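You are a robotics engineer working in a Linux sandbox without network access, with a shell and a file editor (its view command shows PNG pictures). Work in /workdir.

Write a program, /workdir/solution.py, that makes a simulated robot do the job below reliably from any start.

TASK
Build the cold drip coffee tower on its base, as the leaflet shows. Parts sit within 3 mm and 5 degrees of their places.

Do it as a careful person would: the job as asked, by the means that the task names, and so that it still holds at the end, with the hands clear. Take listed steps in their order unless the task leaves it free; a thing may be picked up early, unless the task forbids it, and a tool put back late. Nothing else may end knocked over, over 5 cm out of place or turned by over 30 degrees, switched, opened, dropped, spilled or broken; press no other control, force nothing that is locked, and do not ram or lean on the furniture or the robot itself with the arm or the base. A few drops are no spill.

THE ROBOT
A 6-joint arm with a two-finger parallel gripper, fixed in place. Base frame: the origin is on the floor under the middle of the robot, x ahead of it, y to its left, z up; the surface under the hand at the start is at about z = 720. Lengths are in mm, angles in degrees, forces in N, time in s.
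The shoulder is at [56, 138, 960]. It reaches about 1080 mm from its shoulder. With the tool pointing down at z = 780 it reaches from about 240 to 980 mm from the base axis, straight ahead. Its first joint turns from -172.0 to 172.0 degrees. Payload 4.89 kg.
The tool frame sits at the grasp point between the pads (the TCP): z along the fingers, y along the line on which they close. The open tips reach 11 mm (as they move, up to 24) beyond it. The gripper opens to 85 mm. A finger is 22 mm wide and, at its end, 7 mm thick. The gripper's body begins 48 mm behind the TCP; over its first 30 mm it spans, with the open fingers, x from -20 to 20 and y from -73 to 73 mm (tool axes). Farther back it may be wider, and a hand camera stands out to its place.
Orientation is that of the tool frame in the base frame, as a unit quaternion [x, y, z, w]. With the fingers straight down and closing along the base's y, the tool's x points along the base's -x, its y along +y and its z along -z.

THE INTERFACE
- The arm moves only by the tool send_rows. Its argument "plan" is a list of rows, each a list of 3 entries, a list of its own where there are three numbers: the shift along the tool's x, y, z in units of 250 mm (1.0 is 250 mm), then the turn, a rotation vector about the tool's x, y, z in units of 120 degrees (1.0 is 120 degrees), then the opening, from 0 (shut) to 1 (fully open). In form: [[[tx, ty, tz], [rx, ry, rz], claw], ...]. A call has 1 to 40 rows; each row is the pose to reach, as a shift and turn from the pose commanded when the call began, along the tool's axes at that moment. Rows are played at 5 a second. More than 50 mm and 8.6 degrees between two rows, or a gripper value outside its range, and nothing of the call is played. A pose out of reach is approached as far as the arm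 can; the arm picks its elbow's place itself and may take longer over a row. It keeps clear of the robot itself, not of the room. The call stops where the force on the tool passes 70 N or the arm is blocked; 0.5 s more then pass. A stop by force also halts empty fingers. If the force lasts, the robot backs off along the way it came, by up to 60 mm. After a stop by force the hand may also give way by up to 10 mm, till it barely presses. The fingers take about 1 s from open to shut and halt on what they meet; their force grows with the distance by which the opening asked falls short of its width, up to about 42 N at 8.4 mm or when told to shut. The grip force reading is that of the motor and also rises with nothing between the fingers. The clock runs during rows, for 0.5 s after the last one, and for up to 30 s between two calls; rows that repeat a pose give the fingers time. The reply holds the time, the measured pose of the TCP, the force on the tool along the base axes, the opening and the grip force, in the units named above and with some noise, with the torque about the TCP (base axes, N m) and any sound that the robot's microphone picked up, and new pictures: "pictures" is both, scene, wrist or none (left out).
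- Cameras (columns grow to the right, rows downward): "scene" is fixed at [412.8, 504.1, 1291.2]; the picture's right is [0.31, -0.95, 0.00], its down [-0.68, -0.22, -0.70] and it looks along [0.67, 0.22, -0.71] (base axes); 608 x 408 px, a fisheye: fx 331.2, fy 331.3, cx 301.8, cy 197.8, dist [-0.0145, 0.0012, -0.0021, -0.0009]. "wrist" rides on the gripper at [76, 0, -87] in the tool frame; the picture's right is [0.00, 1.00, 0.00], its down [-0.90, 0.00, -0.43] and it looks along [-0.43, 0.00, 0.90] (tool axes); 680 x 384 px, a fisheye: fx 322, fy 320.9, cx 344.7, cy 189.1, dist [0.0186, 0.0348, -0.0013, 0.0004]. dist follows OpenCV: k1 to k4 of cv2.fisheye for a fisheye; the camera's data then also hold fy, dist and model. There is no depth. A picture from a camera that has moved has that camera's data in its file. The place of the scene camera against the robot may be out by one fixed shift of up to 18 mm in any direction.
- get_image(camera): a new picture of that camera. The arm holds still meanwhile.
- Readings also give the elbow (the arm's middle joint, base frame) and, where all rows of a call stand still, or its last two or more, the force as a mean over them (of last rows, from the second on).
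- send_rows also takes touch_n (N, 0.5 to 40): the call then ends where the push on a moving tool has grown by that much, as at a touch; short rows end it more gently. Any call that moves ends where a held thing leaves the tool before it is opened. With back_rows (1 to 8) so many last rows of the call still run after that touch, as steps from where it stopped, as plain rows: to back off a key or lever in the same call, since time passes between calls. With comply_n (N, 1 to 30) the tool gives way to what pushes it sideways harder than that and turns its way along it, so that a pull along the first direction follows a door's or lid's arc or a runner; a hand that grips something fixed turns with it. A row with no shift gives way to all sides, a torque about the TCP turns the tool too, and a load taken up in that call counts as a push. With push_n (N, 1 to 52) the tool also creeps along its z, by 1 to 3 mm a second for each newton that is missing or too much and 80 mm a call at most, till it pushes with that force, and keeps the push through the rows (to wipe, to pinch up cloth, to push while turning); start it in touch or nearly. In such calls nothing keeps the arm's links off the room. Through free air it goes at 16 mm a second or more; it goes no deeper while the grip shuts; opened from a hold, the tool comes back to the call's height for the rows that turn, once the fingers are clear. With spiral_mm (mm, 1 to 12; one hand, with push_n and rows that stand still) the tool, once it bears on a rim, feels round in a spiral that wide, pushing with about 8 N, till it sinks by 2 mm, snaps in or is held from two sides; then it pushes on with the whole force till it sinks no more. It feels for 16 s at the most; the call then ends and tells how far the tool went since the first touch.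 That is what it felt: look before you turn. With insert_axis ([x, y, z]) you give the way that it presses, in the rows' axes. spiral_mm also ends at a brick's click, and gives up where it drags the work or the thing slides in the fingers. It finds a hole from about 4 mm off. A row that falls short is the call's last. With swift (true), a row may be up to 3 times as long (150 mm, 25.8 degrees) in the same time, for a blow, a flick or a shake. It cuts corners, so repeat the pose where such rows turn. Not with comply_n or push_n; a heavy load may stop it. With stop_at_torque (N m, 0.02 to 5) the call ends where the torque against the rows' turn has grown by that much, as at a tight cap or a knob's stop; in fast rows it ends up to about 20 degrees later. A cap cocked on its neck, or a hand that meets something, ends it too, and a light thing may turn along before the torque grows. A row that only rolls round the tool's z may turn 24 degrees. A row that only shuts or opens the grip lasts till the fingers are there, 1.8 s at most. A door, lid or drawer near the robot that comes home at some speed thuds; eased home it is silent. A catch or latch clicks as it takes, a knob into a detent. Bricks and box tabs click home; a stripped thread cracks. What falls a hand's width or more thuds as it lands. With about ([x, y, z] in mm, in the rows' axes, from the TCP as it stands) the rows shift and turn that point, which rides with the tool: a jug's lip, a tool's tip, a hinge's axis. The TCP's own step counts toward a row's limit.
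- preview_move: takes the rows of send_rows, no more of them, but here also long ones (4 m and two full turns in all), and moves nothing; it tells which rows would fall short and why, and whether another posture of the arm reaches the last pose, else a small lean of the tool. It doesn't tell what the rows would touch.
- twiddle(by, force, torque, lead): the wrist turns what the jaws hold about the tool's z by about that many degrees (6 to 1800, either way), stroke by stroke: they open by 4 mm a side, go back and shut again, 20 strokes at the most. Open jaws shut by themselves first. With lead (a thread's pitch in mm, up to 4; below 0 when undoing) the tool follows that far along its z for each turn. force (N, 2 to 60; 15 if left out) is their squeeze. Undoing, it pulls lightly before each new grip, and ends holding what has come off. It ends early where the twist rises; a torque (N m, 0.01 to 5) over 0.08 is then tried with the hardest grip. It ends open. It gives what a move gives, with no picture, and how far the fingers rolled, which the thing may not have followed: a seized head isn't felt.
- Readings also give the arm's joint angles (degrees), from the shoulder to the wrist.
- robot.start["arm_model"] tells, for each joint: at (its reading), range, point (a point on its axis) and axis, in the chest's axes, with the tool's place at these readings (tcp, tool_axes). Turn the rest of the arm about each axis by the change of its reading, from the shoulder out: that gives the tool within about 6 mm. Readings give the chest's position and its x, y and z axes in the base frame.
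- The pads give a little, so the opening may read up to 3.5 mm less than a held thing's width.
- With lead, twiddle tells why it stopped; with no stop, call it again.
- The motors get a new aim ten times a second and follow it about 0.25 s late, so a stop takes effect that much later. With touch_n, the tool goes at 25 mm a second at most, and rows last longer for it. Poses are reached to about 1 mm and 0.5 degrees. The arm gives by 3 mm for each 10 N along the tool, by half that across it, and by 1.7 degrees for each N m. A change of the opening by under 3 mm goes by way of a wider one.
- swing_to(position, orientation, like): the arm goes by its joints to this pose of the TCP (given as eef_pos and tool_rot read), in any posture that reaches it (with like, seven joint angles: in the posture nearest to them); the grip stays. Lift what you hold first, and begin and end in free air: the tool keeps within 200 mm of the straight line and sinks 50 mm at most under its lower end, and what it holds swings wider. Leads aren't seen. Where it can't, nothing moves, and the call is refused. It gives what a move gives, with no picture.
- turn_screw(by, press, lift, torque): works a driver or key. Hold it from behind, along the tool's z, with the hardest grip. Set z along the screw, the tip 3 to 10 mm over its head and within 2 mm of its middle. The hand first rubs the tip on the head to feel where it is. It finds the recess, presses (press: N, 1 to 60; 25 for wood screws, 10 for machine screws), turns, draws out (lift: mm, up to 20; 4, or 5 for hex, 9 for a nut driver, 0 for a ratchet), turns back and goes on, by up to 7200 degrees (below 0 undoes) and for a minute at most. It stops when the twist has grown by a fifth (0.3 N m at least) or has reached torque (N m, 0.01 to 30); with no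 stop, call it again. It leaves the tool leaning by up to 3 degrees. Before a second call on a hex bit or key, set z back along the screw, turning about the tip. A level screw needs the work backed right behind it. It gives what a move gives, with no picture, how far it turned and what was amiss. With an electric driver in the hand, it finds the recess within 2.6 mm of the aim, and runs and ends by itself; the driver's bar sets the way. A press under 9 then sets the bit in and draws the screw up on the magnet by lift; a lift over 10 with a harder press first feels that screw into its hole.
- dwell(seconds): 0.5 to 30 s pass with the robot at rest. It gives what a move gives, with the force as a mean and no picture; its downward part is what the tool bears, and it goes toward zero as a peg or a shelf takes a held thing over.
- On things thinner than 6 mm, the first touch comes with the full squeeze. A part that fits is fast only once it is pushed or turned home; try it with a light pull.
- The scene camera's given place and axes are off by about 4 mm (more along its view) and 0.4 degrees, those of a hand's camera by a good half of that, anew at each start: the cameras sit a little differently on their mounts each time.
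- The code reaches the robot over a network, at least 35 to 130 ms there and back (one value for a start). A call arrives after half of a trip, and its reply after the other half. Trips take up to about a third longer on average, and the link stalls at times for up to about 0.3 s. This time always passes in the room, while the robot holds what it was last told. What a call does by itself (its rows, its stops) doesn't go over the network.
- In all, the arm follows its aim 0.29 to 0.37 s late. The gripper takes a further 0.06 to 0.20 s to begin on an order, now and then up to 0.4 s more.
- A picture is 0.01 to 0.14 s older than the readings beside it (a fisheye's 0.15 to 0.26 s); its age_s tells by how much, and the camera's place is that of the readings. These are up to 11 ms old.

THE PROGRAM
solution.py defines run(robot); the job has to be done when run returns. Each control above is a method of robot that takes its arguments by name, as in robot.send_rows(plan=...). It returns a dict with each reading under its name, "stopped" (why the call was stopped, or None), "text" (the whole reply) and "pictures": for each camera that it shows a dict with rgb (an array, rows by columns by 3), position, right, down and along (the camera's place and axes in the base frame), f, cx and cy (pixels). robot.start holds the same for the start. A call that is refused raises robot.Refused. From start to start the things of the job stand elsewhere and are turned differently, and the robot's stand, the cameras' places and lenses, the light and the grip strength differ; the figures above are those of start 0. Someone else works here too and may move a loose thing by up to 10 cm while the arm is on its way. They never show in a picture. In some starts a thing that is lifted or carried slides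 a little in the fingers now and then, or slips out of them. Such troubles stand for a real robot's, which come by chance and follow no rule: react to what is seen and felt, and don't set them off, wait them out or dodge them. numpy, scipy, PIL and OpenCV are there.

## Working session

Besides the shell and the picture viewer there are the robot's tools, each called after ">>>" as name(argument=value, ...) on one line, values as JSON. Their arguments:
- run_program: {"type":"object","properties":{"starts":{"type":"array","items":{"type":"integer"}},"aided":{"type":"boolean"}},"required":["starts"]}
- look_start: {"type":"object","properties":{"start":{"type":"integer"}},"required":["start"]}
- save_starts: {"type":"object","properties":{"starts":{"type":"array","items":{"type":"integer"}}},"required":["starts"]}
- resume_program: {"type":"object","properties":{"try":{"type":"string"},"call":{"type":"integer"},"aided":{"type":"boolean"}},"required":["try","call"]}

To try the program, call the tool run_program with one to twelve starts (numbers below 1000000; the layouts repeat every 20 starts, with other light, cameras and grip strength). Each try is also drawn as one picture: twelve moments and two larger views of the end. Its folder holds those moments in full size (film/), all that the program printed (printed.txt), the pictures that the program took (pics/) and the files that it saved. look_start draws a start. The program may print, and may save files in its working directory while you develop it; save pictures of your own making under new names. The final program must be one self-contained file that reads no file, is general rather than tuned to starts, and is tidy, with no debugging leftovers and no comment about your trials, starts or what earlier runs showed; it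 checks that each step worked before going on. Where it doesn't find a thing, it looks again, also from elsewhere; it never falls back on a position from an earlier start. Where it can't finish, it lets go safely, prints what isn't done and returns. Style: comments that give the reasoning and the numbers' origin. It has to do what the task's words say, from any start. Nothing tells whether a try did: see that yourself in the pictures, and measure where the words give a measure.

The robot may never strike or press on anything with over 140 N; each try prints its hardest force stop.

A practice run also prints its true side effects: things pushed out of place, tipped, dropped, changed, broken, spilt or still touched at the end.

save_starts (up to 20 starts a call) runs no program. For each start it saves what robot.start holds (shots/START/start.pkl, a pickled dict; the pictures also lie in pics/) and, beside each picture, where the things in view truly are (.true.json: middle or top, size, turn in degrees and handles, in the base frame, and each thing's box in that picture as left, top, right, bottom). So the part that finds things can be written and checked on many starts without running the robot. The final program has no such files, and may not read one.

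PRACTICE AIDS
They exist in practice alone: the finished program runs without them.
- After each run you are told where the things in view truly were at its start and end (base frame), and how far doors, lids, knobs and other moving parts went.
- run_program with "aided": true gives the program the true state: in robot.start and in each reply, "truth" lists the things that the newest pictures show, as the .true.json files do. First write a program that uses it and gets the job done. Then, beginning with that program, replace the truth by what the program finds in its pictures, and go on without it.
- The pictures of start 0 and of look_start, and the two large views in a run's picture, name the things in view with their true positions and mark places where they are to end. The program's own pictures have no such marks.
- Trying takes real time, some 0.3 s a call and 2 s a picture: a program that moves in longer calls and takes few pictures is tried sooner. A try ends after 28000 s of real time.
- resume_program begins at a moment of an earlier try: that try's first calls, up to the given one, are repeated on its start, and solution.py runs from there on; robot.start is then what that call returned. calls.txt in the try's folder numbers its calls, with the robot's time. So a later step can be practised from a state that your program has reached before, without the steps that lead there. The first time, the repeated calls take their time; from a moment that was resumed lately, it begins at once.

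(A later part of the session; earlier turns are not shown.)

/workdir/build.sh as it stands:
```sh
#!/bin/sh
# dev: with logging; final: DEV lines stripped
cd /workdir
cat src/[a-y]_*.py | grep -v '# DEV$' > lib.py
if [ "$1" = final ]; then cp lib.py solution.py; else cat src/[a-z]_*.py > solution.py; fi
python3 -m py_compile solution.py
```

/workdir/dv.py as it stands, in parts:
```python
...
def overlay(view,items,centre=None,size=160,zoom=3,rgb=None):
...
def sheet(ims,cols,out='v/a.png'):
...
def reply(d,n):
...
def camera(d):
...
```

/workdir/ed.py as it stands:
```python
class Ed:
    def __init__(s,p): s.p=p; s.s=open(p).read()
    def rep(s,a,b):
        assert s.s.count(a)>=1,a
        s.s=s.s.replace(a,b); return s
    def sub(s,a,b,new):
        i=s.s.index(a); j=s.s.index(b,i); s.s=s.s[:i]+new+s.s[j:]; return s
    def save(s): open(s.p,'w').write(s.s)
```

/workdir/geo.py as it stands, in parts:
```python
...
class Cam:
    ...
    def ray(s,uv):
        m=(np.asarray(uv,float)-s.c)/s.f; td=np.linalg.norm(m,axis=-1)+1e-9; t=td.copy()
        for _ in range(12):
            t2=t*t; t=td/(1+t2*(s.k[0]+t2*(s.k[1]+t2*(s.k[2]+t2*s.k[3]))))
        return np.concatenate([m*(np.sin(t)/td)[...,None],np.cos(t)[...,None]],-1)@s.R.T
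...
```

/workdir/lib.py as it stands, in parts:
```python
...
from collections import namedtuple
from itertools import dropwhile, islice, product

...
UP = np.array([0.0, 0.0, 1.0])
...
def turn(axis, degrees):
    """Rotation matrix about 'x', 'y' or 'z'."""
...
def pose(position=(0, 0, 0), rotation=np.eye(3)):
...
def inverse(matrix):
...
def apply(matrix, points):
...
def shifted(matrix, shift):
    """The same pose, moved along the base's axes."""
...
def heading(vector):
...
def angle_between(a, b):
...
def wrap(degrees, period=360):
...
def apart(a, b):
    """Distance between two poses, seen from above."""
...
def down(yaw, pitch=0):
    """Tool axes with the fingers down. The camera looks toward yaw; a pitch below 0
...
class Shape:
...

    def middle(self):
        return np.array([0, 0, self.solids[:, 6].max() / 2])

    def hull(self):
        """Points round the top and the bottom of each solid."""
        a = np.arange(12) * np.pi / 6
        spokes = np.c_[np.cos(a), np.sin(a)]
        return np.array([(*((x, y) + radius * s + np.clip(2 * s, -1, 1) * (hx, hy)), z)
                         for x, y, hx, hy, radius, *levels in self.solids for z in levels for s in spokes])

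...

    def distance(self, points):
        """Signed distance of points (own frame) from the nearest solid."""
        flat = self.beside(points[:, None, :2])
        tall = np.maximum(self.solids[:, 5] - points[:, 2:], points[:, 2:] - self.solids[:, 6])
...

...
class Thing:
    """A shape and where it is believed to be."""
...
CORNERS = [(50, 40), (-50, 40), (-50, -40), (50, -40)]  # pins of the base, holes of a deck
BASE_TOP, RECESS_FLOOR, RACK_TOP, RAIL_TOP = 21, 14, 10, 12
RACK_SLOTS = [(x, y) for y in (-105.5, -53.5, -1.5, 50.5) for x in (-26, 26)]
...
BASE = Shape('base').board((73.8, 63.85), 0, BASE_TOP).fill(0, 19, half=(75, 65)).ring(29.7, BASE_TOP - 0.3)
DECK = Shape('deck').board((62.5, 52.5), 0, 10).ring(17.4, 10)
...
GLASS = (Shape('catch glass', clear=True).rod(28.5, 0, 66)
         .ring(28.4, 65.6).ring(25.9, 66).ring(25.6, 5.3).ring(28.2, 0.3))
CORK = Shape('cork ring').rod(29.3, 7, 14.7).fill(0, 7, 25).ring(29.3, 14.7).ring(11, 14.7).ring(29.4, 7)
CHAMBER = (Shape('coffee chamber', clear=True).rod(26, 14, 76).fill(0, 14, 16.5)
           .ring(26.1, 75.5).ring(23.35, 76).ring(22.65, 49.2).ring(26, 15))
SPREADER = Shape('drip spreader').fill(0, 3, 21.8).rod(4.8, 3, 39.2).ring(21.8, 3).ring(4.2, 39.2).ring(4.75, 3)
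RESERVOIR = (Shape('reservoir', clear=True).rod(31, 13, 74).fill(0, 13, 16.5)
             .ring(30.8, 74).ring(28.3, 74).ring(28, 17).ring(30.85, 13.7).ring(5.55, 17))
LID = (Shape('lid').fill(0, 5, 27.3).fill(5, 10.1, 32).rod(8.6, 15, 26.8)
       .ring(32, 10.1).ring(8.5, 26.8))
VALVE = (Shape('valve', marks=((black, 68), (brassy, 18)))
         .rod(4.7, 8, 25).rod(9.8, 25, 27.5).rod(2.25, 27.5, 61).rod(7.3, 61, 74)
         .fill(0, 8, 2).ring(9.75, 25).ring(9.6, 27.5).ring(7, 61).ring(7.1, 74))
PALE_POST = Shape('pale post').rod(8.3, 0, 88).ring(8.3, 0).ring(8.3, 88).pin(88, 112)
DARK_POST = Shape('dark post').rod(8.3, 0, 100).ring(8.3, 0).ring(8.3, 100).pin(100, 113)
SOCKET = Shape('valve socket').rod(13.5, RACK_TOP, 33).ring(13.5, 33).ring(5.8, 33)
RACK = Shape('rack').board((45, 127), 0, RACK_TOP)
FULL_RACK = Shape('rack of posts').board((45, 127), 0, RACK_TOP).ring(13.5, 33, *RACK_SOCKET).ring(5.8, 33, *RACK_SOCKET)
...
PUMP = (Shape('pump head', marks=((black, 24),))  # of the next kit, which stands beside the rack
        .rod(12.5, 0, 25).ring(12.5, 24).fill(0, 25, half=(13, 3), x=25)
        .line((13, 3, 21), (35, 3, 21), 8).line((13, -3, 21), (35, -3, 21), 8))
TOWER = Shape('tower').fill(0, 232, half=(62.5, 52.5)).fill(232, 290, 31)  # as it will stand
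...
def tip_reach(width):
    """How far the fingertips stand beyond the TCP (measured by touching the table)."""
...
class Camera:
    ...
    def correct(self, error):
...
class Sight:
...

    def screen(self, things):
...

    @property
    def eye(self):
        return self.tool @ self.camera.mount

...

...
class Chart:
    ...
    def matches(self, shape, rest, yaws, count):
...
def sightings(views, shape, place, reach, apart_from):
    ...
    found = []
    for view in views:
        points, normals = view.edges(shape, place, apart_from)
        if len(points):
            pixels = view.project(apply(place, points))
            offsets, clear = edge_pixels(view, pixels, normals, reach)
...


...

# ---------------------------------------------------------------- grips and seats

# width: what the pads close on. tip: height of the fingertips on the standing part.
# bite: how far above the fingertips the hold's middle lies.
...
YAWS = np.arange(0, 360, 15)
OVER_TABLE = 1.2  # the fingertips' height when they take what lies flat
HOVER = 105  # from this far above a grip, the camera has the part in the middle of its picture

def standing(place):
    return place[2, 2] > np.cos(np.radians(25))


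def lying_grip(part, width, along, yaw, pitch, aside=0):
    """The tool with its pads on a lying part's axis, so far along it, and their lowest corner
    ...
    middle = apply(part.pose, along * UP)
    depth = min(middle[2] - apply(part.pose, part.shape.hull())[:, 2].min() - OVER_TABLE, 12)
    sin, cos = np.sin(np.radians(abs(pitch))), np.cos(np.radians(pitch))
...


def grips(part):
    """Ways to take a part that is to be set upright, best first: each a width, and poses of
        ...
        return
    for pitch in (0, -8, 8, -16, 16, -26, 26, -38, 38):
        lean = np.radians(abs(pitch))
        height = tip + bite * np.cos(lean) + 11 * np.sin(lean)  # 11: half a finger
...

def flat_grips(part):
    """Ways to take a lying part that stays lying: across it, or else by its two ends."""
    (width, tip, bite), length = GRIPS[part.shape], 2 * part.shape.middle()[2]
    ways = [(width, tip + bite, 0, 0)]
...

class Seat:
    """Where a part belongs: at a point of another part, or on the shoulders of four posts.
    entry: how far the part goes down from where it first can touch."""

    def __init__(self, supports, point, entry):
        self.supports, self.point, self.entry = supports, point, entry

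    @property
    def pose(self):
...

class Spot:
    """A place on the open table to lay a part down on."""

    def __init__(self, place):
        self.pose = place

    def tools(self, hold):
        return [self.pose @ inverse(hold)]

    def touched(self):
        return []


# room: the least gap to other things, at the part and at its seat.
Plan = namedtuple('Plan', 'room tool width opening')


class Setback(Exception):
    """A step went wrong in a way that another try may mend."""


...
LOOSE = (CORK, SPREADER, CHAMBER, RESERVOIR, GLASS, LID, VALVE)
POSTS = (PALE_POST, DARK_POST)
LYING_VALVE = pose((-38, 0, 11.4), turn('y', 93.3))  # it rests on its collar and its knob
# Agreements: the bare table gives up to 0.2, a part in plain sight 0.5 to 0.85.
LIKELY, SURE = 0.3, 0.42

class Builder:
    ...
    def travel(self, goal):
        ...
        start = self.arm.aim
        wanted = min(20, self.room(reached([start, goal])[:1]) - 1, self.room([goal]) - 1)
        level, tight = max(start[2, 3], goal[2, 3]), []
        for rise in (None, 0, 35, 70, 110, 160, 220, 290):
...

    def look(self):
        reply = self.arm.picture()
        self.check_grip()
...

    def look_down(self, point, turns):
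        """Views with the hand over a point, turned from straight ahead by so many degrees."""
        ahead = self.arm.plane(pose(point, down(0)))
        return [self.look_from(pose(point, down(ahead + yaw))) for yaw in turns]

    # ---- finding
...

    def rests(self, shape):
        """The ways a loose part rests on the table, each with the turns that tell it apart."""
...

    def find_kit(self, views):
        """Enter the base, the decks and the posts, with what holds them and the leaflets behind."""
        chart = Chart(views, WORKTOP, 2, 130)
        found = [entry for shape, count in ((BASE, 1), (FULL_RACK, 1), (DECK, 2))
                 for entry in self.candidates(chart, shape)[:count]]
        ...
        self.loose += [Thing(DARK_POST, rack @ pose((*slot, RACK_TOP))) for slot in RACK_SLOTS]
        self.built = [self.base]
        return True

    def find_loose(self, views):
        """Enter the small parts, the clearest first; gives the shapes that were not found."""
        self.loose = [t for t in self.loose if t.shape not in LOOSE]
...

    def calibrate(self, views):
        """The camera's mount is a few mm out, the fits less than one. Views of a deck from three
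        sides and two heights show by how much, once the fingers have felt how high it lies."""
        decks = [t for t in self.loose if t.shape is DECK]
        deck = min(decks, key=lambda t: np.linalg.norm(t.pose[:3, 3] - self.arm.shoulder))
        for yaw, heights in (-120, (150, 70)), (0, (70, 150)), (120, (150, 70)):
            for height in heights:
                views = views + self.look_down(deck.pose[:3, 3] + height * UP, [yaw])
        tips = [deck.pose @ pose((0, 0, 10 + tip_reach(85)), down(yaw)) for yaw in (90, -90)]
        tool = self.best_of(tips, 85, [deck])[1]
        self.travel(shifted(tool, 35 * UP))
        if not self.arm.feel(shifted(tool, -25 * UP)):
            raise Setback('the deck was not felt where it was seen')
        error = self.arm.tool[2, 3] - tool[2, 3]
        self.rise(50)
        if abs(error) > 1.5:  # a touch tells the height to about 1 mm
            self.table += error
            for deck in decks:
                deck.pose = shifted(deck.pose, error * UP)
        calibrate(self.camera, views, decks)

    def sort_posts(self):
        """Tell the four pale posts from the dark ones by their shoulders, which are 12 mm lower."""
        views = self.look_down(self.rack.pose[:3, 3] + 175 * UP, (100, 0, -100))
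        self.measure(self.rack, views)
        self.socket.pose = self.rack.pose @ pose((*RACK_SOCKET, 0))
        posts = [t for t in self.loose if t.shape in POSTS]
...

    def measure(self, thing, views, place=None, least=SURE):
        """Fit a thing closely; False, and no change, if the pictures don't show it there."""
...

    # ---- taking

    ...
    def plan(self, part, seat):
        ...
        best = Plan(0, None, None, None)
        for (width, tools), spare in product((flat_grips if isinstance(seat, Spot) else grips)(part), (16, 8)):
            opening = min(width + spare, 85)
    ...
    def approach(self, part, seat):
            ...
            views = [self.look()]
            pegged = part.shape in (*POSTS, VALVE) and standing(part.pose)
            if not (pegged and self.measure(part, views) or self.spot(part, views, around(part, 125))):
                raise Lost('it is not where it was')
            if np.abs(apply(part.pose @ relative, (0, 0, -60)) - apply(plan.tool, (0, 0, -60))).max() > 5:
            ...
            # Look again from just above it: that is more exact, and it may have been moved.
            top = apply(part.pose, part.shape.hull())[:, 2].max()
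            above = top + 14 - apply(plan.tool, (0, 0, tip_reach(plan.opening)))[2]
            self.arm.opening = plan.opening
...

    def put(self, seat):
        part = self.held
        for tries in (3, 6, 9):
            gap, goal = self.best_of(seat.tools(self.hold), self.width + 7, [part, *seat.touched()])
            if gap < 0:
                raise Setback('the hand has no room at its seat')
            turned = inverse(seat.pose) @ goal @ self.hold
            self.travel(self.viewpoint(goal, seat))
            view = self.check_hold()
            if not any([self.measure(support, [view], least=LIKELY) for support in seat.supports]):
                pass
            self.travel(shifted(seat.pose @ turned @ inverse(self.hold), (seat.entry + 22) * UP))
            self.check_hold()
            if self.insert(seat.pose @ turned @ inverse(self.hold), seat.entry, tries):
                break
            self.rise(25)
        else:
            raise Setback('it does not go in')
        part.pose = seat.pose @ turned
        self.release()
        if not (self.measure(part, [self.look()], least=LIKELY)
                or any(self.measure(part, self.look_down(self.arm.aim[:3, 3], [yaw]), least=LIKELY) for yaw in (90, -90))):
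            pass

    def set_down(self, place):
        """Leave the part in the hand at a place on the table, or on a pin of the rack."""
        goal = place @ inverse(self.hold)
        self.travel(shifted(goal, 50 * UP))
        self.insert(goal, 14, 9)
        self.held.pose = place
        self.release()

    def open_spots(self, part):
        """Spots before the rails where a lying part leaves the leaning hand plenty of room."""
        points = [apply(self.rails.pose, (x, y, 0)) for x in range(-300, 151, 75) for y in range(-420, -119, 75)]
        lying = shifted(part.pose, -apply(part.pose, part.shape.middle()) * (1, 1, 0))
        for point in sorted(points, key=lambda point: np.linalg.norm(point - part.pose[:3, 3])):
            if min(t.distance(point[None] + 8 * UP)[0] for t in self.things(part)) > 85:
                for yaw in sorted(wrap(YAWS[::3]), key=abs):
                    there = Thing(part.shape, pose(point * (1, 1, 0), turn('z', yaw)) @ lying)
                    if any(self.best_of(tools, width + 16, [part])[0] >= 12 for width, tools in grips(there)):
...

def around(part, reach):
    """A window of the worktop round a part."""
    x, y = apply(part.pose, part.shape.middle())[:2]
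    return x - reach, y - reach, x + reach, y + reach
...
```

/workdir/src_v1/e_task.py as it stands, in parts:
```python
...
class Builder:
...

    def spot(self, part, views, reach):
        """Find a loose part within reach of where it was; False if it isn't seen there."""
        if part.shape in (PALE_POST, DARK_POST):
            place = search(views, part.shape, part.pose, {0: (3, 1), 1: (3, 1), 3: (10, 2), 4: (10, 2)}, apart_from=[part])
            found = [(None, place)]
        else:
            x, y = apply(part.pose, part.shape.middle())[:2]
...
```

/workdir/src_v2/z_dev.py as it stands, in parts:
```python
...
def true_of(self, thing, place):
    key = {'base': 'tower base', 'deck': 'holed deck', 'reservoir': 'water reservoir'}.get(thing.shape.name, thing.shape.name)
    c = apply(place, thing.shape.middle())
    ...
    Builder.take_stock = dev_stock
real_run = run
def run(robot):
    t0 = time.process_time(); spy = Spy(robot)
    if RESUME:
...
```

```bash
cd /workdir && cat > /tmp/e2.py <<'E'
import sys; sys.path.insert(0,'/workdir')
from ed import Ed
b=Ed('src/b_parts.py')
b.rep('''    def middle(self):
        return np.array([0, 0, self.solids[:, 6].max() / 2])
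''','''    def height(self):
        return self.solids[:, 6].max()

    def middle(self):
        return self.height() / 2 * UP
''')
b.rep('''    def distance(self, points):
        return self.shape.distance(apply(inverse(self.pose), points))
''','''    def middle(self):
        return apply(self.pose, self.shape.middle())

    def hull(self):
        return apply(self.pose, self.shape.hull())

    def distance(self, points):
        return self.shape.distance(apply(inverse(self.pose), points))
''')
b.save()

e=Ed('src/e_task.py')
e.sub("\n\n# ---------------------------------------------------------------- grips and seats","# width: what",'''

# ---------------------------------------------------------------- how things rest

# The two circles (height on the axis, radius) that a part rolls on when it lies on its side.
ROLLS_ON = {VALVE: ((26, 9.8), (74, 7.3)), SPREADER: ((3, 21.8), (39, 4.8)),
            PALE_POST: ((0, 8.3), (88, 8.3)), DARK_POST: ((0, 8.3), (100, 8.3)),
            GLASS: ((0, 28.5), (66, 28.5)), CHAMBER: ((14, 26), (76, 26)), RESERVOIR: ((13, 31), (74, 31))}


def standing(place):
    return place[2, 2] > np.cos(np.radians(25))


def centred(shape, place):
    """The same way of resting, with the thing's middle over the origin."""
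    return shifted(place, -apply(place, shape.middle()) * (1, 1, 0))


def lying(shape, levels):
    """A part on its side with its axis toward x and its two circles resting at these levels."""
    (z1, r1), (z2, r2) = ROLLS_ON[shape]
    slope = np.arctan((r2 - r1) / (z2 - z1)) + np.arcsin((levels[1] - levels[0]) / (z2 - z1))
    height = levels[0] + r1 * np.cos(slope) - z1 * np.sin(slope)
    return centred(shape, pose(height * UP, turn('y', 90 - np.degrees(slope))))


def rests(shape, table):
    """The ways in which a loose thing may rest, the usual one first. What lies on its side
    may do so with either end on the rack."""
    upright = [pose((table + z) * UP) for z in {DECK: (RAIL_TOP, 0), VALVE: ()}.get(shape, (0,))]
    levels = product((table, table + RACK_TOP), repeat=2) if shape in ROLLS_ON else ()
    return upright + [lying(shape, pair) for pair in levels]


def turns(shape, rest):
    """The turns about the vertical that make a resting thing look different."""
    if shape in (BASE, DECK, RACK):
        return np.arange(-90, 90, 2)
    if shape is FULL_RACK:
        return np.arange(0, 360, 1.5)
    return np.arange(0, 360, 6) if shape is PUMP or not standing(rest) else (0,)


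def footing(shape, place):
    """The frame that a resting thing turns and tips about: at its foot, or its lowest point."""
    if standing(place):
        return pose(place[:3, 3])
    points = apply(place, shape.hull())
    return pose(points[points[:, 2].argmin()], turn('z', heading(place[:3, 2])))


def around(part, reach):
    """A window of the worktop round a part."""
    x, y = part.middle()[:2]
    return x - reach, y - reach, x + reach, y + reach


# ---------------------------------------------------------------- grips and seats

''')
e.rep("OVER_TABLE = 1.2","OVER_TABLE = 1")
e.rep('''def standing(place):
    return place[2, 2] > np.cos(np.radians(25))


def lying_grip''','def lying_grip')
e.rep("apply(part.pose, part.shape.hull())[:, 2].min()","part.hull()[:, 2].min()")
e.rep("def grips(part):","def grips(part, table):")
e.rep('''        return
    for pitch in (0, -8,''','''        return
    tip = max(tip, table + OVER_TABLE - part.pose[2, 3])
    for pitch in (0, -8,''')
e.rep("GRIPS[part.shape], 2 * part.shape.middle()[2]","GRIPS[part.shape], part.shape.height()")
e.sub("class Seat:","    @property\n    def pose",'''class Seat:
    """Where a part belongs: at a point of another part, or on the shoulders of four posts."""

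    def __init__(self, supports, point):
        self.supports, self.point = supports, point
        self.entry = supports[0].shape.height() - point[2]  # how deep the part goes in

''')
e.sub("class Spot:","# room: the least",'''class Spot:
    """A place to leave a part at for a while: on the table, or where it was taken from."""
    supports, entry = (), 14  # as deep as the rack's pins go

    def __init__(self, shape, place):
        self.pose, self.yaws = place, YAWS if len(turns(shape, place)) == 1 else (0,)

    def tools(self, hold):
        return [self.pose @ pose(rotation=turn('z', yaw)) @ inverse(hold) for yaw in self.yaws]

    def touched(self):
        return []


''')
e.rep('''class Setback(Exception):
    """A step went wrong in a way that another try may mend."""
''','''class Stuck(Exception):
    """The job can't go on."""


class Setback(Stuck):
    """A step went wrong in a way that another try may mend."""
''')
e.rep("LYING_VALVE = pose((-38, 0, 11.4), turn('y', 93.3))  # it rests on its collar and its knob\n","")
e.rep("LIKELY, SURE = 0.3, 0.42","FAINT, LIKELY, SURE = 0.2, 0.3, 0.42")
e.rep('''        wanted = min(20, self.room(reached([start, goal])[:1]) - 1, self.room([goal]) - 1)
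''','''        # A way needs no more room than its ends have, but it never leads into anything.
        wanted = min(20, self.room(reached([start, goal])[:1]) - 1, max(self.room([goal]) - 1, 0))
''')
e.rep('''    def look(self):
''','''    def back_off(self):
        """Draw the empty hand up out of whatever it is in, and open it."""
        for _ in range(5):
            if self.arm.room([self.arm.aim], 85, self.things(), self.table) > 10:
                break
            self.arm.move(shifted(self.arm.aim, 30 * UP), step=25)
        self.arm.grip(85)

    def look(self):
''')
e.rep('''    def look_down(self, point, turns):
        """Views with the hand over a point, turned from straight ahead by so many degrees."""
        ahead = self.arm.plane(pose(point, down(0)))
        return [self.look_from(pose(point, down(ahead + yaw))) for yaw in turns]
''','''    def look_down(self, thing, height, yaws):
        """Views with the hand so high over a thing, turned from straight ahead by these angles."""
        point = np.r_[thing.middle()[:2], thing.hull()[:, 2].min() + height]
        ahead = self.arm.plane(pose(point, down(0)))
        return [self.look_from(pose(point, down(ahead + yaw))) for yaw in yaws]
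''')
e.sub("    def rests(self, shape):","    def find_kit(self",'''    def candidates(self, chart, shape, ways=None, apart_from=()):
        """Places in the chart's window that look like the shape resting in one of these ways,
        by default its usual one. Gives (agreement, pose), best first."""
        found = []
        for rest in ways or rests(shape, self.table)[:1]:
            yaws = turns(shape, rest)
            for place in chart.matches(shape, rest, yaws, 8):
                spread = (2, 2, 0, 0, 2 * (not standing(rest)), 3 * (len(yaws) > 1))
                place = refine(chart.views, shape, place, spread, footing(shape, place), None, apart_from)
                found.append((agreement(chart.views, shape, place, apart_from), place))
        return sorted(found, key=lambda entry: -entry[0])

    def taken(self, shape, place, apart_from=()):
        """Whether another known thing stands at this place."""
        column = apply(place, shape.middle()) * (1, 1, 0) + np.outer(self.table + np.arange(3, 40, 6), UP)
        return any(t.distance(column).min() < 3 for t in self.things(self.rails, self.rack, *apart_from))

    def take_stock(self):
        """Find everything, with more views from elsewhere as long as something is missing."""
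        for turned in (0, -12, 12):
            views = self.survey(turned)
            if self.find_kit(views) and self.calibrate(views) and self.find_kit(views):
                break
        else:
            raise Stuck('the base, the decks and the rack were not all found')
        views += self.sort_posts()
        # The valve may hide behind the posts; it lies too low to be in the way, so it can wait.
        if self.find_loose(views) - {VALVE}:
            views += self.survey(turned + 8)
            self.find_loose(views)
        for score, place in self.candidates(Chart(views, around(self.rack, 260), 1.5, 50), PUMP):
            if score > LIKELY and not self.taken(PUMP, place) and self.rack.distance(place[None, :3, 3])[0] > 0:
                self.fixtures.append(Thing(PUMP, place))
                note('pump', score, apply(inverse(self.rack.pose), place[:3, 3])[:2])  # DEV
        self.measure(self.base, self.look_down(self.base, 125, (90, -90)))

''')
e.rep('''        chart = Chart(views, WORKTOP, 2, 130)
''','''        for view in views:
            view.screen([])
        chart = Chart(views, WORKTOP, 2, 130)
''')
e.rep('''        self.built = [self.base]
        return True
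''','''        self.built = [self.base]
        for view in views:
            view.screen(self.things())
        return True
''')
e.sub("    def calibrate(self, views):","    def sort_posts",'''    def calibrate(self, views):
        """The camera's mount is a few mm out, the fits less than one. Views of a deck from three
        sides and two heights show by how much, once the fingers have felt how high it lies.
        False if the views can't be brought to agree."""
        decks = [t for t in self.loose if t.shape is DECK]
        deck = min(decks, key=lambda t: np.linalg.norm(t.pose[:3, 3] - self.arm.shoulder))
        close = [self.look_down(deck, height, [yaw])[0]
                 for yaw, height in ((-120, 150), (-120, 70), (0, 70), (0, 150), (120, 150), (120, 70))]
        tips = [deck.pose @ pose((0, 0, DECK.height() + tip_reach(85)), down(yaw)) for yaw in (90, -90)]
        tool = self.best_of(tips, 85, [deck])[1]
        self.travel(shifted(tool, 35 * UP))
        felt = self.arm.feel(shifted(tool, -15 * UP))
        error = self.arm.tool[2, 3] - tool[2, 3]
        self.rise(50)
        note('table', error, felt)  # DEV
        if not felt:
            return False
        if abs(error) > 1.5:  # a touch tells the height to about 1 mm
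            self.table += error
            for thing in self.things():
                thing.pose = shifted(thing.pose, error * UP)
        calibrate(self.camera, views + close, decks)
        note('calib', self.camera.error, min(agreement([view], DECK, deck.pose, [deck]) for view in close))  # DEV
        return all(agreement([view], DECK, deck.pose, [deck]) > FAINT for view in close)

''')
e.rep("self.look_down(self.rack.pose[:3, 3] + 175 * UP, (100, 0, -100))","self.look_down(self.rack, 175, (100, 0, -100))")
e.sub("    def measure(self","    # ---- taking",'''    def measure(self, thing, views, least=SURE):
        """Fit a thing closely; False, and no change, if the pictures don't show it there."""
        leans = thing.shape in PEGGED and standing(thing.pose)
        tips, spins = leans or not standing(thing.pose), len(turns(thing.shape, thing.pose)) > 1
        grid = {k: (-4, 4, 1) for k in (0, 1)} | {k: (-8, 8, 2) for k in (3, 4) if leans}
        score, fit = follow(views, thing, thing.pose, footing(thing.shape, thing.pose),
                            (1, 1, 0, 0.2 * leans, 0.2 * tips, spins), (1.5, 1.5, 0, 3 * leans, 3 * tips, 2 * spins), grid)
        note_fit(self, views, thing, fit, score)  # DEV
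        if score >= SURE:
            thing.pose = fit
        return score >= least

    def spot(self, part, views, reach, ways=None):
        """Find a part so near its last place, resting as before or in one of the given ways."""
        chart = Chart(views, around(part, reach), 1, 90)
        for score, place in self.candidates(chart, part.shape, ways or [centred(part.shape, part.pose)], [part]):
            if score > SURE and not self.taken(part.shape, place, [part]):
                note('spot', part.shape.name, score, place[:3, 3], 'tilt', angle_between(place[:3, 2], UP), true_of(self, part, place))  # DEV
                part.pose = place
                return True
        return False

    def racked(self):
        """The rack and all that stands on it."""
        parts = [t for t in self.loose if t.shape in PEGGED and standing(t.pose)]
        return [self.rack, self.socket] + [t for t in parts if self.rack.distance(t.pose[None, :3, 3])[0] < 3]

    def relocate(self, thing):
        """Find the tower or the rack that a thing belongs to again, in case it was moved."""
        group = self.built if thing in self.built else self.racked()
        board = [t for t in group if t.shape in (BASE, DECK, RACK)][-1]
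        views = self.look_down(board, 220, (70, -70))
        chart = Chart(views, around(board, 125), 1.5, 130)
        score, place = max(self.candidates(chart, board.shape, [centred(board.shape, board.pose)], group),
                           key=lambda entry: entry[0], default=(0, None))
        note('RELOCATE', board.shape.name, score, None if place is None else delta(board.pose, place, board.pose))  # DEV
        if score < SURE:
            raise Setback(f'the {board.shape.name} is not seen')
        move = place @ inverse(board.pose)
        for member in group:
            member.pose = move @ member.pose
        for view in views:
            view.screen(self.things())
        return views

    def seek(self, part):
        """Look for a lost part round its last place, and then all over the worktop. The
        likeliest places get a close look."""
        if part in self.racked() and self.measure(part, self.relocate(part)):
            return
        ways, tried = rests(part.shape, self.table), []
        part.pose = shifted(ways[0], part.middle() * (1, 1, 0))
        self.loose.remove(part)
        try:
            for turned in (None, 0, -12, 12):
                chart = (Chart(self.look_down(part, 260, (-70, 70)), around(part, 250), 1.5, 90) if turned is None
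                         else Chart(self.survey(turned), WORKTOP, 2, 90))
                guesses = [place for score, place in self.candidates(chart, part.shape, ways)
                           if score > FAINT and not self.taken(part.shape, place)]
                for part.pose in islice((g for g in guesses if all(apart(g, place) > 40 for place in tried)), 3):
                    tried.append(part.pose)
                    if self.spot(part, self.look_down(part, 160, (-60, 60)), 70, ways):
                        return
        finally:
            self.loose.append(part)
        raise Stuck(f'the {part.shape.name} is nowhere to be seen')

''')
e.rep("POSTS = (PALE_POST, DARK_POST)\n","POSTS = (PALE_POST, DARK_POST)\nPEGGED = (*POSTS, VALVE)  # these stand on a pin or in a hole, where they may lean\n")
e.rep('''        for (width, tools), spare in product((flat_grips if isinstance(seat, Spot) else grips)(part), (16, 8)):''',
'''        ways = grips(part, self.table) if standing(seat.pose) else flat_grips(part)
        for (width, tools), spare in product(ways, (16, 8)):''')
e.rep('''            pegged = part.shape in (*POSTS, VALVE) and standing(part.pose)
            if not (pegged and self.measure(part, views) or self.spot(part, views, around(part, 125))):
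''','''            if not (self.measure(part, views) if part in self.racked() else self.spot(part, views, 125)):
''')
e.rep('''            top = apply(part.pose, part.shape.hull())[:, 2].max()
            above = top + 14 - apply''','''            above = part.hull()[:, 2].max() + 14 - apply''')
e.sub("    def put(self, seat):","def around(part, reach):\n    \"\"\"A window of the worktop round a part.\"\"\"\n    x, y = apply",'''    def put(self, seat):
        """Set the part in the hand on a seat or a spot, and let go."""
        part = self.held
        for tries in (3, 6, 9):
            gap, goal = self.best_of(seat.tools(self.hold), self.width + 7, [part, *seat.touched()])
            note('put', gap, ypr(goal))  # DEV
            if gap < 0:
                raise Setback('the hand has no room to set it down')
            turned = inverse(seat.pose) @ goal @ self.hold
            if seat.supports:
                self.travel(self.viewpoint(goal, seat))
                view = self.check_hold()
                if not any([self.measure(support, [view], LIKELY) for support in seat.supports]):
                    self.relocate(seat.supports[0])
            self.travel(shifted(seat.pose @ turned @ inverse(self.hold), (seat.entry + 22) * UP))
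            self.check_hold()
            if self.insert(seat.pose @ turned @ inverse(self.hold), seat.entry, tries):
                part.pose = seat.pose @ turned
                return self.release()
            self.rise(25)
        raise Setback('it does not go in')

    def seated(self, part, seat):
        """Whether the part is seen on its seat, from here or else from two other sides."""
        part.pose = seat.pose
        height = self.arm.aim[2, 3] - part.pose[2, 3]
        return (self.measure(part, [self.look()], LIKELY)
                or any(self.measure(part, self.look_down(part, height, [yaw]), LIKELY) for yaw in (90, -90)))

    # ---- standing up what lies

    def clearings(self, part):
        """Points on the table before the rails with plenty of room round them, the nearest first."""
        points = [apply(self.rails.pose, (x, y, 0)) for x in range(-300, 151, 75) for y in range(-420, -119, 75)]
        points = [p for p in points if min(t.distance(p[None] + 8 * UP)[0] for t in self.things(part)) > 85]
        return sorted(points, key=lambda point: np.linalg.norm(point - part.middle()))

    def lay_aside(self, part):
        """Move a lying part that is hemmed in to where the hand can take it to stand it up."""
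        flat = lying(part.shape, (0, 0))
        for point, yaw in product(self.clearings(part), sorted(wrap(YAWS[::3]), key=abs)):
            there = Thing(part.shape, pose(point, turn('z', heading(part.pose[:3, 2]) + yaw)) @ flat)
            if any(self.best_of(tools, width + 16, [part])[0] >= 12 for width, tools in grips(there, self.table)):
                spot = Spot(part.shape, there.pose)
                if self.plan(part, spot).tool is not None:
                    self.take(part, spot)
                    return self.put(spot)

    def stand_up(self, part):
        """Stand a lying part up with the hand leaning, to take it anew from straight above:
        the valve in the rack's socket, a post on a free pin, anything else on the table."""
        if part.shape is VALVE:
            stands = [Seat([self.socket], (0, 0, SOCKET.height() - 25))]  # 25: up to its collar
        elif part.shape in POSTS:
            stands = [Seat([self.rack], (*slot, RACK_TOP)) for slot in RACK_SLOTS]
            stands = [seat for seat in stands if not self.taken(part.shape, seat.pose, [part])]
        else:
            stands = [Spot(part.shape, pose(point)) for point in self.clearings(part)]
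        if all(self.plan(part, stand).room < 5 for stand in stands[:4]):
            self.lay_aside(part)
        if not stands:
            raise Stuck(f'there is no room to stand the {part.shape.name} up')
        stand = max(stands[:4], key=lambda stand: min(self.plan(part, stand).room, 5))
        self.take(part, stand)
        self.put(stand)

    # ---- building

    def next_part(self, shape):
        """Of like parts, the one that the growing tower would hem in most goes first."""
        def room(part):
            tools = next(grips(part, self.table))[1]
            return max(self.arm.room([tool], 85, [Thing(TOWER, self.base.pose)], -np.inf) for tool in tools)

        if not any(t.shape is shape for t in self.loose):
            self.loose.append(Thing(shape, pose(self.socket.pose[:3, 3] - 50 * UP)))
            self.seek(self.loose[-1])
        return min((t for t in self.loose if t.shape is shape), key=room)

    def fit(self, shape, seat):
        """Bring a part to its seat, with new tries after setbacks."""
        part, lost = self.next_part(shape), False
        for _ in range(8):
            try:
                if self.held is not None:
                    self.put(Spot(shape, self.origin))
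                elif not lost:
                    if not standing(part.pose):
                        self.stand_up(part)
                    self.take(part, seat)
                    self.put(seat)
                # A part that slipped just over its seat may well have dropped in.
                if apart(part.pose, seat.pose) < 10:
                    if self.seated(part, seat):
                        self.loose.remove(part)
                        self.built.append(part)
                        return part
                    lost = True
                if lost:
                    self.seek(part)
                    lost = False
            except Setback as setback:
                print(f'{shape.name}: {setback}; trying again')
                note('SETBACK', shape.name, setback)  # DEV
                lost = lost or isinstance(setback, Lost)
                if self.held is None:
                    self.back_off()
        raise Stuck(f'the {shape.name} could not be fitted')

    def build(self):
        """The leaflet's steps. Each seat is where the part's foot comes to lie on its support."""
        self.take_stock()
        base = self.base
        glass = self.fit(GLASS, Seat([base], (0, 0, RECESS_FLOOR)))
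        self.fit(CORK, Seat([glass], (0, 0, 66 - 6.7)))  # its plug goes into the glass
        pale = [self.fit(PALE_POST, Seat([base], (*corner, BASE_TOP))) for corner in CORNERS]
        deck = self.fit(DECK, Seat(pale, (0, 0, 88)))
        chamber = self.fit(CHAMBER, Seat([deck], (0, 0, 10 - 14)))  # its spout goes through the deck
        self.fit(SPREADER, Seat([chamber], (0, 0, 49)))  # on the coffee
        dark = [self.fit(DARK_POST, Seat([post], (0, 0, 88 + 10))) for post in pale]  # on the deck
        deck = self.fit(DECK, Seat(dark, (0, 0, 100)))
        reservoir = self.fit(RESERVOIR, Seat([deck], (0, 0, 10 - 13)))
        self.fit(VALVE, Seat([reservoir], (0, 0, 17 - 25)))  # its collar on the reservoir's floor
        self.fit(LID, Seat([reservoir], (0, 0, 74 - 5)))

    def withdraw(self):
        """Leave the hand empty and clear of everything. What it holds goes back to where it
        came from, or else straight down till it rests."""
        with suppress(Stuck):
            if self.held is not None:
                self.put(Spot(self.held.shape, self.origin))
        with suppress(Stuck):
            if self.held is not None:
                any(self.arm.feel(shifted(self.arm.aim, -150 * UP)) for _ in range(3))
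                self.release()
        self.back_off()


STEPS = (['catch glass', 'cork ring'] + 4 * ['pale post'] + ['lower deck', 'coffee chamber', 'drip spreader']
         + 4 * ['dark post'] + ['upper deck', 'reservoir', 'valve', 'lid'])


def run(robot):
    builder = Builder(robot)
    try:
        builder.build()
        print('The tower is built.')
    except (Stuck, robot.Refused) as problem:
        print(f"Stopped: {problem}. Not fitted: {', '.join(STEPS[len(builder.built[1:]):])}.")
    with suppress(robot.Refused):
        builder.withdraw()
@@@''')
e.s=e.s[:e.s.index('@@@')]
e.save()
a=Ed('src/a_head.py'); a.rep("from itertools","from contextlib import suppress\nfrom itertools"); a.save()
z=Ed('src/z_dev.py'); z.rep("'reservoir': 'water reservoir'}","'reservoir': 'water reservoir', 'valve': 'drip valve', 'lid': 'walnut lid', 'rack': 'peg board'}")
z.rep("real_run = run\n","real_run = run\ndef print(*a): note('PRINT', *a); __import__('builtins').print(*a)\n")
z.save()
E
python3 /tmp/e2.py && ./build.sh && cat fake.py fakev.py && python3 -m pyflakes lib.py
```

```text
# smoke test of planning code with saved survey pictures (runs/006_*, 007_*) or a saved state00.pkl
from lib import *
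from dv import *
import lib,os
d=sys.argv[1]
st=L(f'shots/{int(d.split("start")[1])%20}/start.pkl')
class R:
    start=st
    def __init__(s): s.p=reading_pose(st); s.n=0; s.w=85
    def preview_move(s,plan): assert len(plan)<=40; return dict(text='every row is in reach')
    def send_rows(s,plan,**k):
        prev=np.eye(4); assert len(plan)<=40
        for t,r,c in plan:
            m=pose(np.array(t)*250,spin(np.array(r)*120)); dd=inverse(prev)@m; prev=m
            assert np.linalg.norm(dd[:3,3])<50 and np.linalg.norm(rotvec(dd))<8.6,(dd,)
        s.p=s.p@m; s.n+=len(plan)+2.5; s.w=c*85 if c>0 else s.gw
        return dict(stopped=None,eef_pos=s.p[:3,3],tool_rot=Rotation.from_matrix(s.p[:3,:3]).as_quat(),width=s.w)
r=R(); b=Builder(r); S=shapes()
b.look=lambda:None
if os.path.exists(d+'/state00.pkl'):
    s=L(d+'/state00.pkl')
    for n in ('fixtures','loose','built'): setattr(b,n,[Thing(S[a],p) for a,p in s[n]])
    b.base,b.socket,b.rack,b.rails=b.built[0],*b.fixtures[:3]
else:
    rs=[L(f'{d}/s{i}.pkl') for i in range(6)]; V=[View(b.camera,x) for x in rs]
    b.survey=lambda t:V if t==0 else []
    b.calibrate=lambda v:None; lib.LIKELY=0.2
    def sp():
        b.look_down(b.rack.pose[:3,3]+175*UP,(100,0,-100))
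        for t in [t for t in b.loose if t.shape is DARK_POST][::2]: t.shape=PALE_POST
        return []
    b.sort_posts=sp; b.measure=lambda *a,**k:True
    b.take_stock()
    pickle.dump({n:[(t.shape.name,t.pose) for t in getattr(b,n)] for n in ('fixtures','loose','built')},open(d+'/state00.pkl','wb'))
b.spot=lambda *a,**k:True; b.measure=lambda *a,**k:True; b.check_hold=lambda:None; b.take_stock=lambda:None
def ins(goal,entry,tries): b.go(shifted(goal,(entry+5)*UP)); b.go(goal); return True
b.insert=ins
ap=b.approach; out=[]
def c(part,seat):
    o=ap(part,seat); r.gw=o.width-1.5; yaw=heading(o.tool[:3,1])-90
    pitch=round(rotvec(down(yaw).T@o.tool[:3,:3])[1])
    if pitch or o.room<5 or part.shape is VALVE: out.append(f'{part.shape.name} p{pitch} gap{o.room:.0f} w{o.width:.0f}')
    return o
b.approach=c
t0=time.time()
try: b.build()
except Setback as e: out.append('FAIL '+str(e))
print(d[5:],f'cpu {time.time()-t0:.0f} sim {r.n/5:.0f}',out)
# smoke test of planning code with saved survey pictures (runs/006_*, 007_*) or a saved state00.pkl
from lib import *
from dv import *
import lib,os
d=sys.argv[1]
st=L(f'shots/{int(d.split("start")[1])%20}/start.pkl')
class R:
    start=st
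    def __init__(s): s.p=reading_pose(st); s.n=0; s.w=85
    def preview_move(s,plan): assert len(plan)<=40; return dict(text='every row is in reach')
    def send_rows(s,plan,**k):
        prev=np.eye(4); assert len(plan)<=40
        for t,r,c in plan:
            m=pose(np.array(t)*250,spin(np.array(r)*120)); dd=inverse(prev)@m; prev=m
            assert np.linalg.norm(dd[:3,3])<50 and np.linalg.norm(rotvec(dd))<8.6,(dd,)
        s.p=s.p@m; s.n+=len(plan)+2.5; s.w=c*85 if c>0 else s.gw
        return dict(stopped=None,eef_pos=s.p[:3,3],tool_rot=Rotation.from_matrix(s.p[:3,:3]).as_quat(),width=s.w)
r=R(); b=Builder(r); S=shapes()
b.look=lambda:None
if os.path.exists(d+'/state00.pkl'):
    s=L(d+'/state00.pkl')
    for n in ('fixtures','loose','built'): setattr(b,n,[Thing(S[a],p) for a,p in s[n]])
    b.base,b.socket,b.rack,b.rails=b.built[0],*b.fixtures[:3]
else:
    rs=[L(f'{d}/s{i}.pkl') for i in range(6)]; V=[View(b.camera,x) for x in rs]
    b.survey=lambda t:V if t==0 else []
    b.calibrate=lambda v:None; lib.LIKELY=0.2
    def sp():
        b.look_down(b.rack.pose[:3,3]+175*UP,(100,0,-100))
        for t in [t for t in b.loose if t.shape is DARK_POST][::2]: t.shape=PALE_POST
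        return []
    b.sort_posts=sp; b.measure=lambda *a,**k:True
    b.take_stock()
    pickle.dump({n:[(t.shape.name,t.pose) for t in getattr(b,n)] for n in ('fixtures','loose','built')},open(d+'/state00.pkl','wb'))
b.spot=lambda *a,**k:True; b.measure=lambda *a,**k:True; b.check_hold=lambda:None; b.take_stock=lambda:None
def ins(goal,entry,tries): b.go(shifted(goal,(entry+5)*UP)); b.go(goal); return True
b.insert=ins
ap=b.approach; out=[]
def c(part,seat):
    o=ap(part,seat); r.gw=o.width-1.5; yaw=heading(o.tool[:3,1])-90
    pitch=round(rotvec(down(yaw).T@o.tool[:3,:3])[1])
    if pitch or o.room<5 or part.shape is VALVE: out.append(f'{part.shape.name} p{pitch} gap{o.room:.0f} w{o.width:.0f}')
    return o
b.approach=c

import io,contextlib,copy
rng=np.random.default_rng(int(d[-2:])); res=[]
base=b.base.pose; lid=[t for t in b.loose if t.shape is LID]
b.built=[b.base,Thing(TOWER,base)]; seat=Seat([Thing(RESERVOIR,base@pose((0,0,216)))],(0,0,-8),25)
b.built[1].shape=Shape('t').fill(0,232,half=(62.5,52.5)); b.built.append(seat.supports[0]); keepb=list(b.built)
n=0
while n<int(sys.argv[2]):
    c=apply(b.rack.pose,(rng.uniform(-110,250),rng.uniform(-220,250),0))
    v=Thing(VALVE,pose(c,turn('z',rng.uniform(0,360)))@LYING_VALVE); b.loose=lid+[v]; b.built=list(keepb)
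    H=apply(v.pose,VALVE.hull())
    if min(t.distance(H).min() for t in b.things(v)+[Thing(DECK,b.rails.pose@pose((k,0,5))) for k in (-75,75)])<0 or apply(inverse(b.rails.pose),H)[:,1].max()>75: continue
    n+=1; out.clear(); t0=time.time(); b.held=None; r.w=85
    b.arm.aim=r.p=pose(base[:3,3]+400*UP,down(20))
    f=io.StringIO()
    with contextlib.redirect_stdout(f):
        try: b.fit(VALVE,seat); res.append('%d'%len(out))
        except Setback as e: res.append('X')
    if f.getvalue(): res[-1]+='('+f.getvalue().split('\n')[0][7:]+' %s %s)'%(apply(inverse(b.rack.pose),c)[:2].round(),out[:2])
print(d[-2:],' '.join(res))
python3.13: No module named pyflakes
```

```bash
cd /workdir && cat > /tmp/e3.py <<'E'
import sys; sys.path.insert(0,'/workdir')
from ed import Ed
e=Ed('src/e_task.py')
e.rep("        for _ in range(8):\n            try:","        for _ in range(12):\n            try:")
e.rep('''            views = self.survey(turned)
            if self.find_kit(views) and self.calibrate(views) and self.find_kit(views):
                break
''','''            with suppress(Setback):
                views = self.survey(turned)
                if self.find_kit(views) and self.calibrate(views) and self.find_kit(views):
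                    break
''')
e.rep('''                for part.pose in islice((g for g in guesses if all(apart(g, place) > 40 for place in tried)), 3):
                    tried.append(part.pose)
''','''                for guess in islice((g for g in guesses if all(apart(g, place) > 40 for place in tried)), 3):
                    tried.append(guess)
                    part.pose = guess
''')
e.save()
E
python3 /tmp/e3.py; ./build.sh
python3 - <<'E'
s=open('/workdir/fake.py').read()
s=s.replace("b.spot=lambda *a,**k:True; b.measure","b.seated=lambda *a:True; b.spot=lambda *a,**k:True; b.measure").replace("except Setback","except Stuck")
open('/workdir/fake.py','w').write(s)
E
for d in 012_start51 012_start57 012_start53; do python3 fake.py runs/$d; done
cat > t19.py <<'E'
from dv import *
import lib; from lib import *
d='runs/012_start51'; cam=camera(d); cam.correct(reply(d,97)['error'])
class B(Builder):
    def __init__(s): s.table=720.
b=B()
for ns in ([97],[98,99],[100]):
    V=[view(d,n,cam) for n in ns]
    for v in V: v.screen([t for t in v.th if t.shape is not VALVE and not t.shape.clear])
    t0=time.time(); ch=Chart(V,(470,600,640,770),1,90)
    C=b.candidates(ch,VALVE,rests(VALVE,720.))
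    print(ns,time.time()-t0,[(round(s,2),apply(p,VALVE.middle()),round(angle_between(p[:3,2],UP))) for s,p in C[:4]])
    print(' flat',[(round(s,2),apply(p,VALVE.middle()),round(angle_between(p[:3,2],UP))) for s,p in b.candidates(ch,VALVE)[:1]])
sheet([overlay(V[0],[(VALVE,C[0][1],[])],size=140,zoom=5)],1)
E
python3 t19.py
```

```text
012_start51 cpu 15 sim 366 ['valve p0 gap29 w14', 'valve p45 gap26 w14', 'valve p0 gap37 w14']
012_start57 cpu 19 sim 374 ['deck p-8 gap3 w39', 'valve p0 gap11 w9', 'valve p45 gap23 w14', 'valve p0 gap37 w14']
012_start53 cpu 17 sim 374 ['valve p20 gap37 w9', 'valve p45 gap25 w14', 'valve p0 gap30 w14']
[97] 12.395342826843262 [(np.float64(0.6), array([571.44, 692.56, 737.19]), 106), (np.float64(0.36), array([573.06, 693.94, 729.47]), 91), (np.float64(0.32), array([571.66, 692.89, 739.41]), 92), (np.float64(0.25), array([574.18, 694.77, 731.28]), 82)]
 flat [(np.float64(0.36), array([573.06, 693.94, 729.47]), 91)]
[98, 99] 15.449499368667603 [(np.float64(0.54), array([571.58, 692.7 , 737.27]), 106), (np.float64(0.32), array([571.5 , 691.95, 738.82]), 95), (np.float64(0.29), array([570.64, 694.55, 729.35]), 92), (np.float64(0.26), array([571.51, 694.86, 730.51]), 86)]
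 flat [(np.float64(0.29), array([570.64, 694.55, 729.35]), 92)]
[100] 11.801743030548096 [(np.float64(0.6), array([571.5 , 692.67, 737.15]), 106), (np.float64(0.37), array([573.14, 693.96, 729.4 ]), 92), (np.float64(0.35), array([571.63, 692.93, 739.23]), 93), (np.float64(0.28), array([574.09, 694.69, 730.93]), 84)]
 flat [(np.float64(0.37), array([573.14, 693.96, 729.4 ]), 92)]
```

View /workdir/v/a.png

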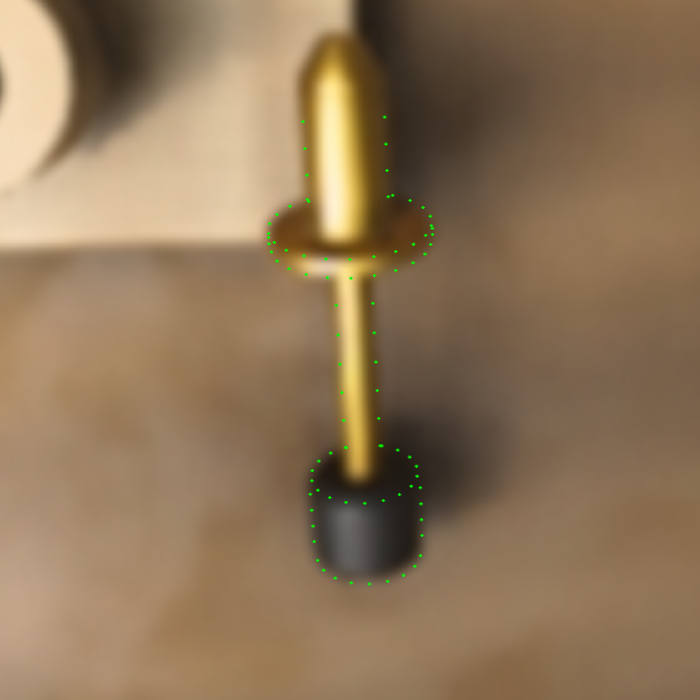

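```bash
cd /workdir && cat > /tmp/e4.py <<'E'
import sys; sys.path.insert(0,'/workdir')
from ed import Ed
e=Ed('src/e_task.py')
e.sub("    def spot(self, part, views, reach","            if score > SURE and not",'''    def spot(self, part, views, reach):
        """Find a part within reach of its last place, upright if it was so."""
        chart = Chart(views, around(part, reach), 1, 90)
        ways = [rest for rest in rests(part.shape, self.table) if standing(rest) == standing(part.pose)]
        for score, place in self.candidates(chart, part.shape, ways, [part]):
''')
e.rep("(-60, 60)), 70, ways):","(-60, 60)), 70):")
e.save()
E
python3 /tmp/e4.py; ./build.sh
```

```text
(no output)
```

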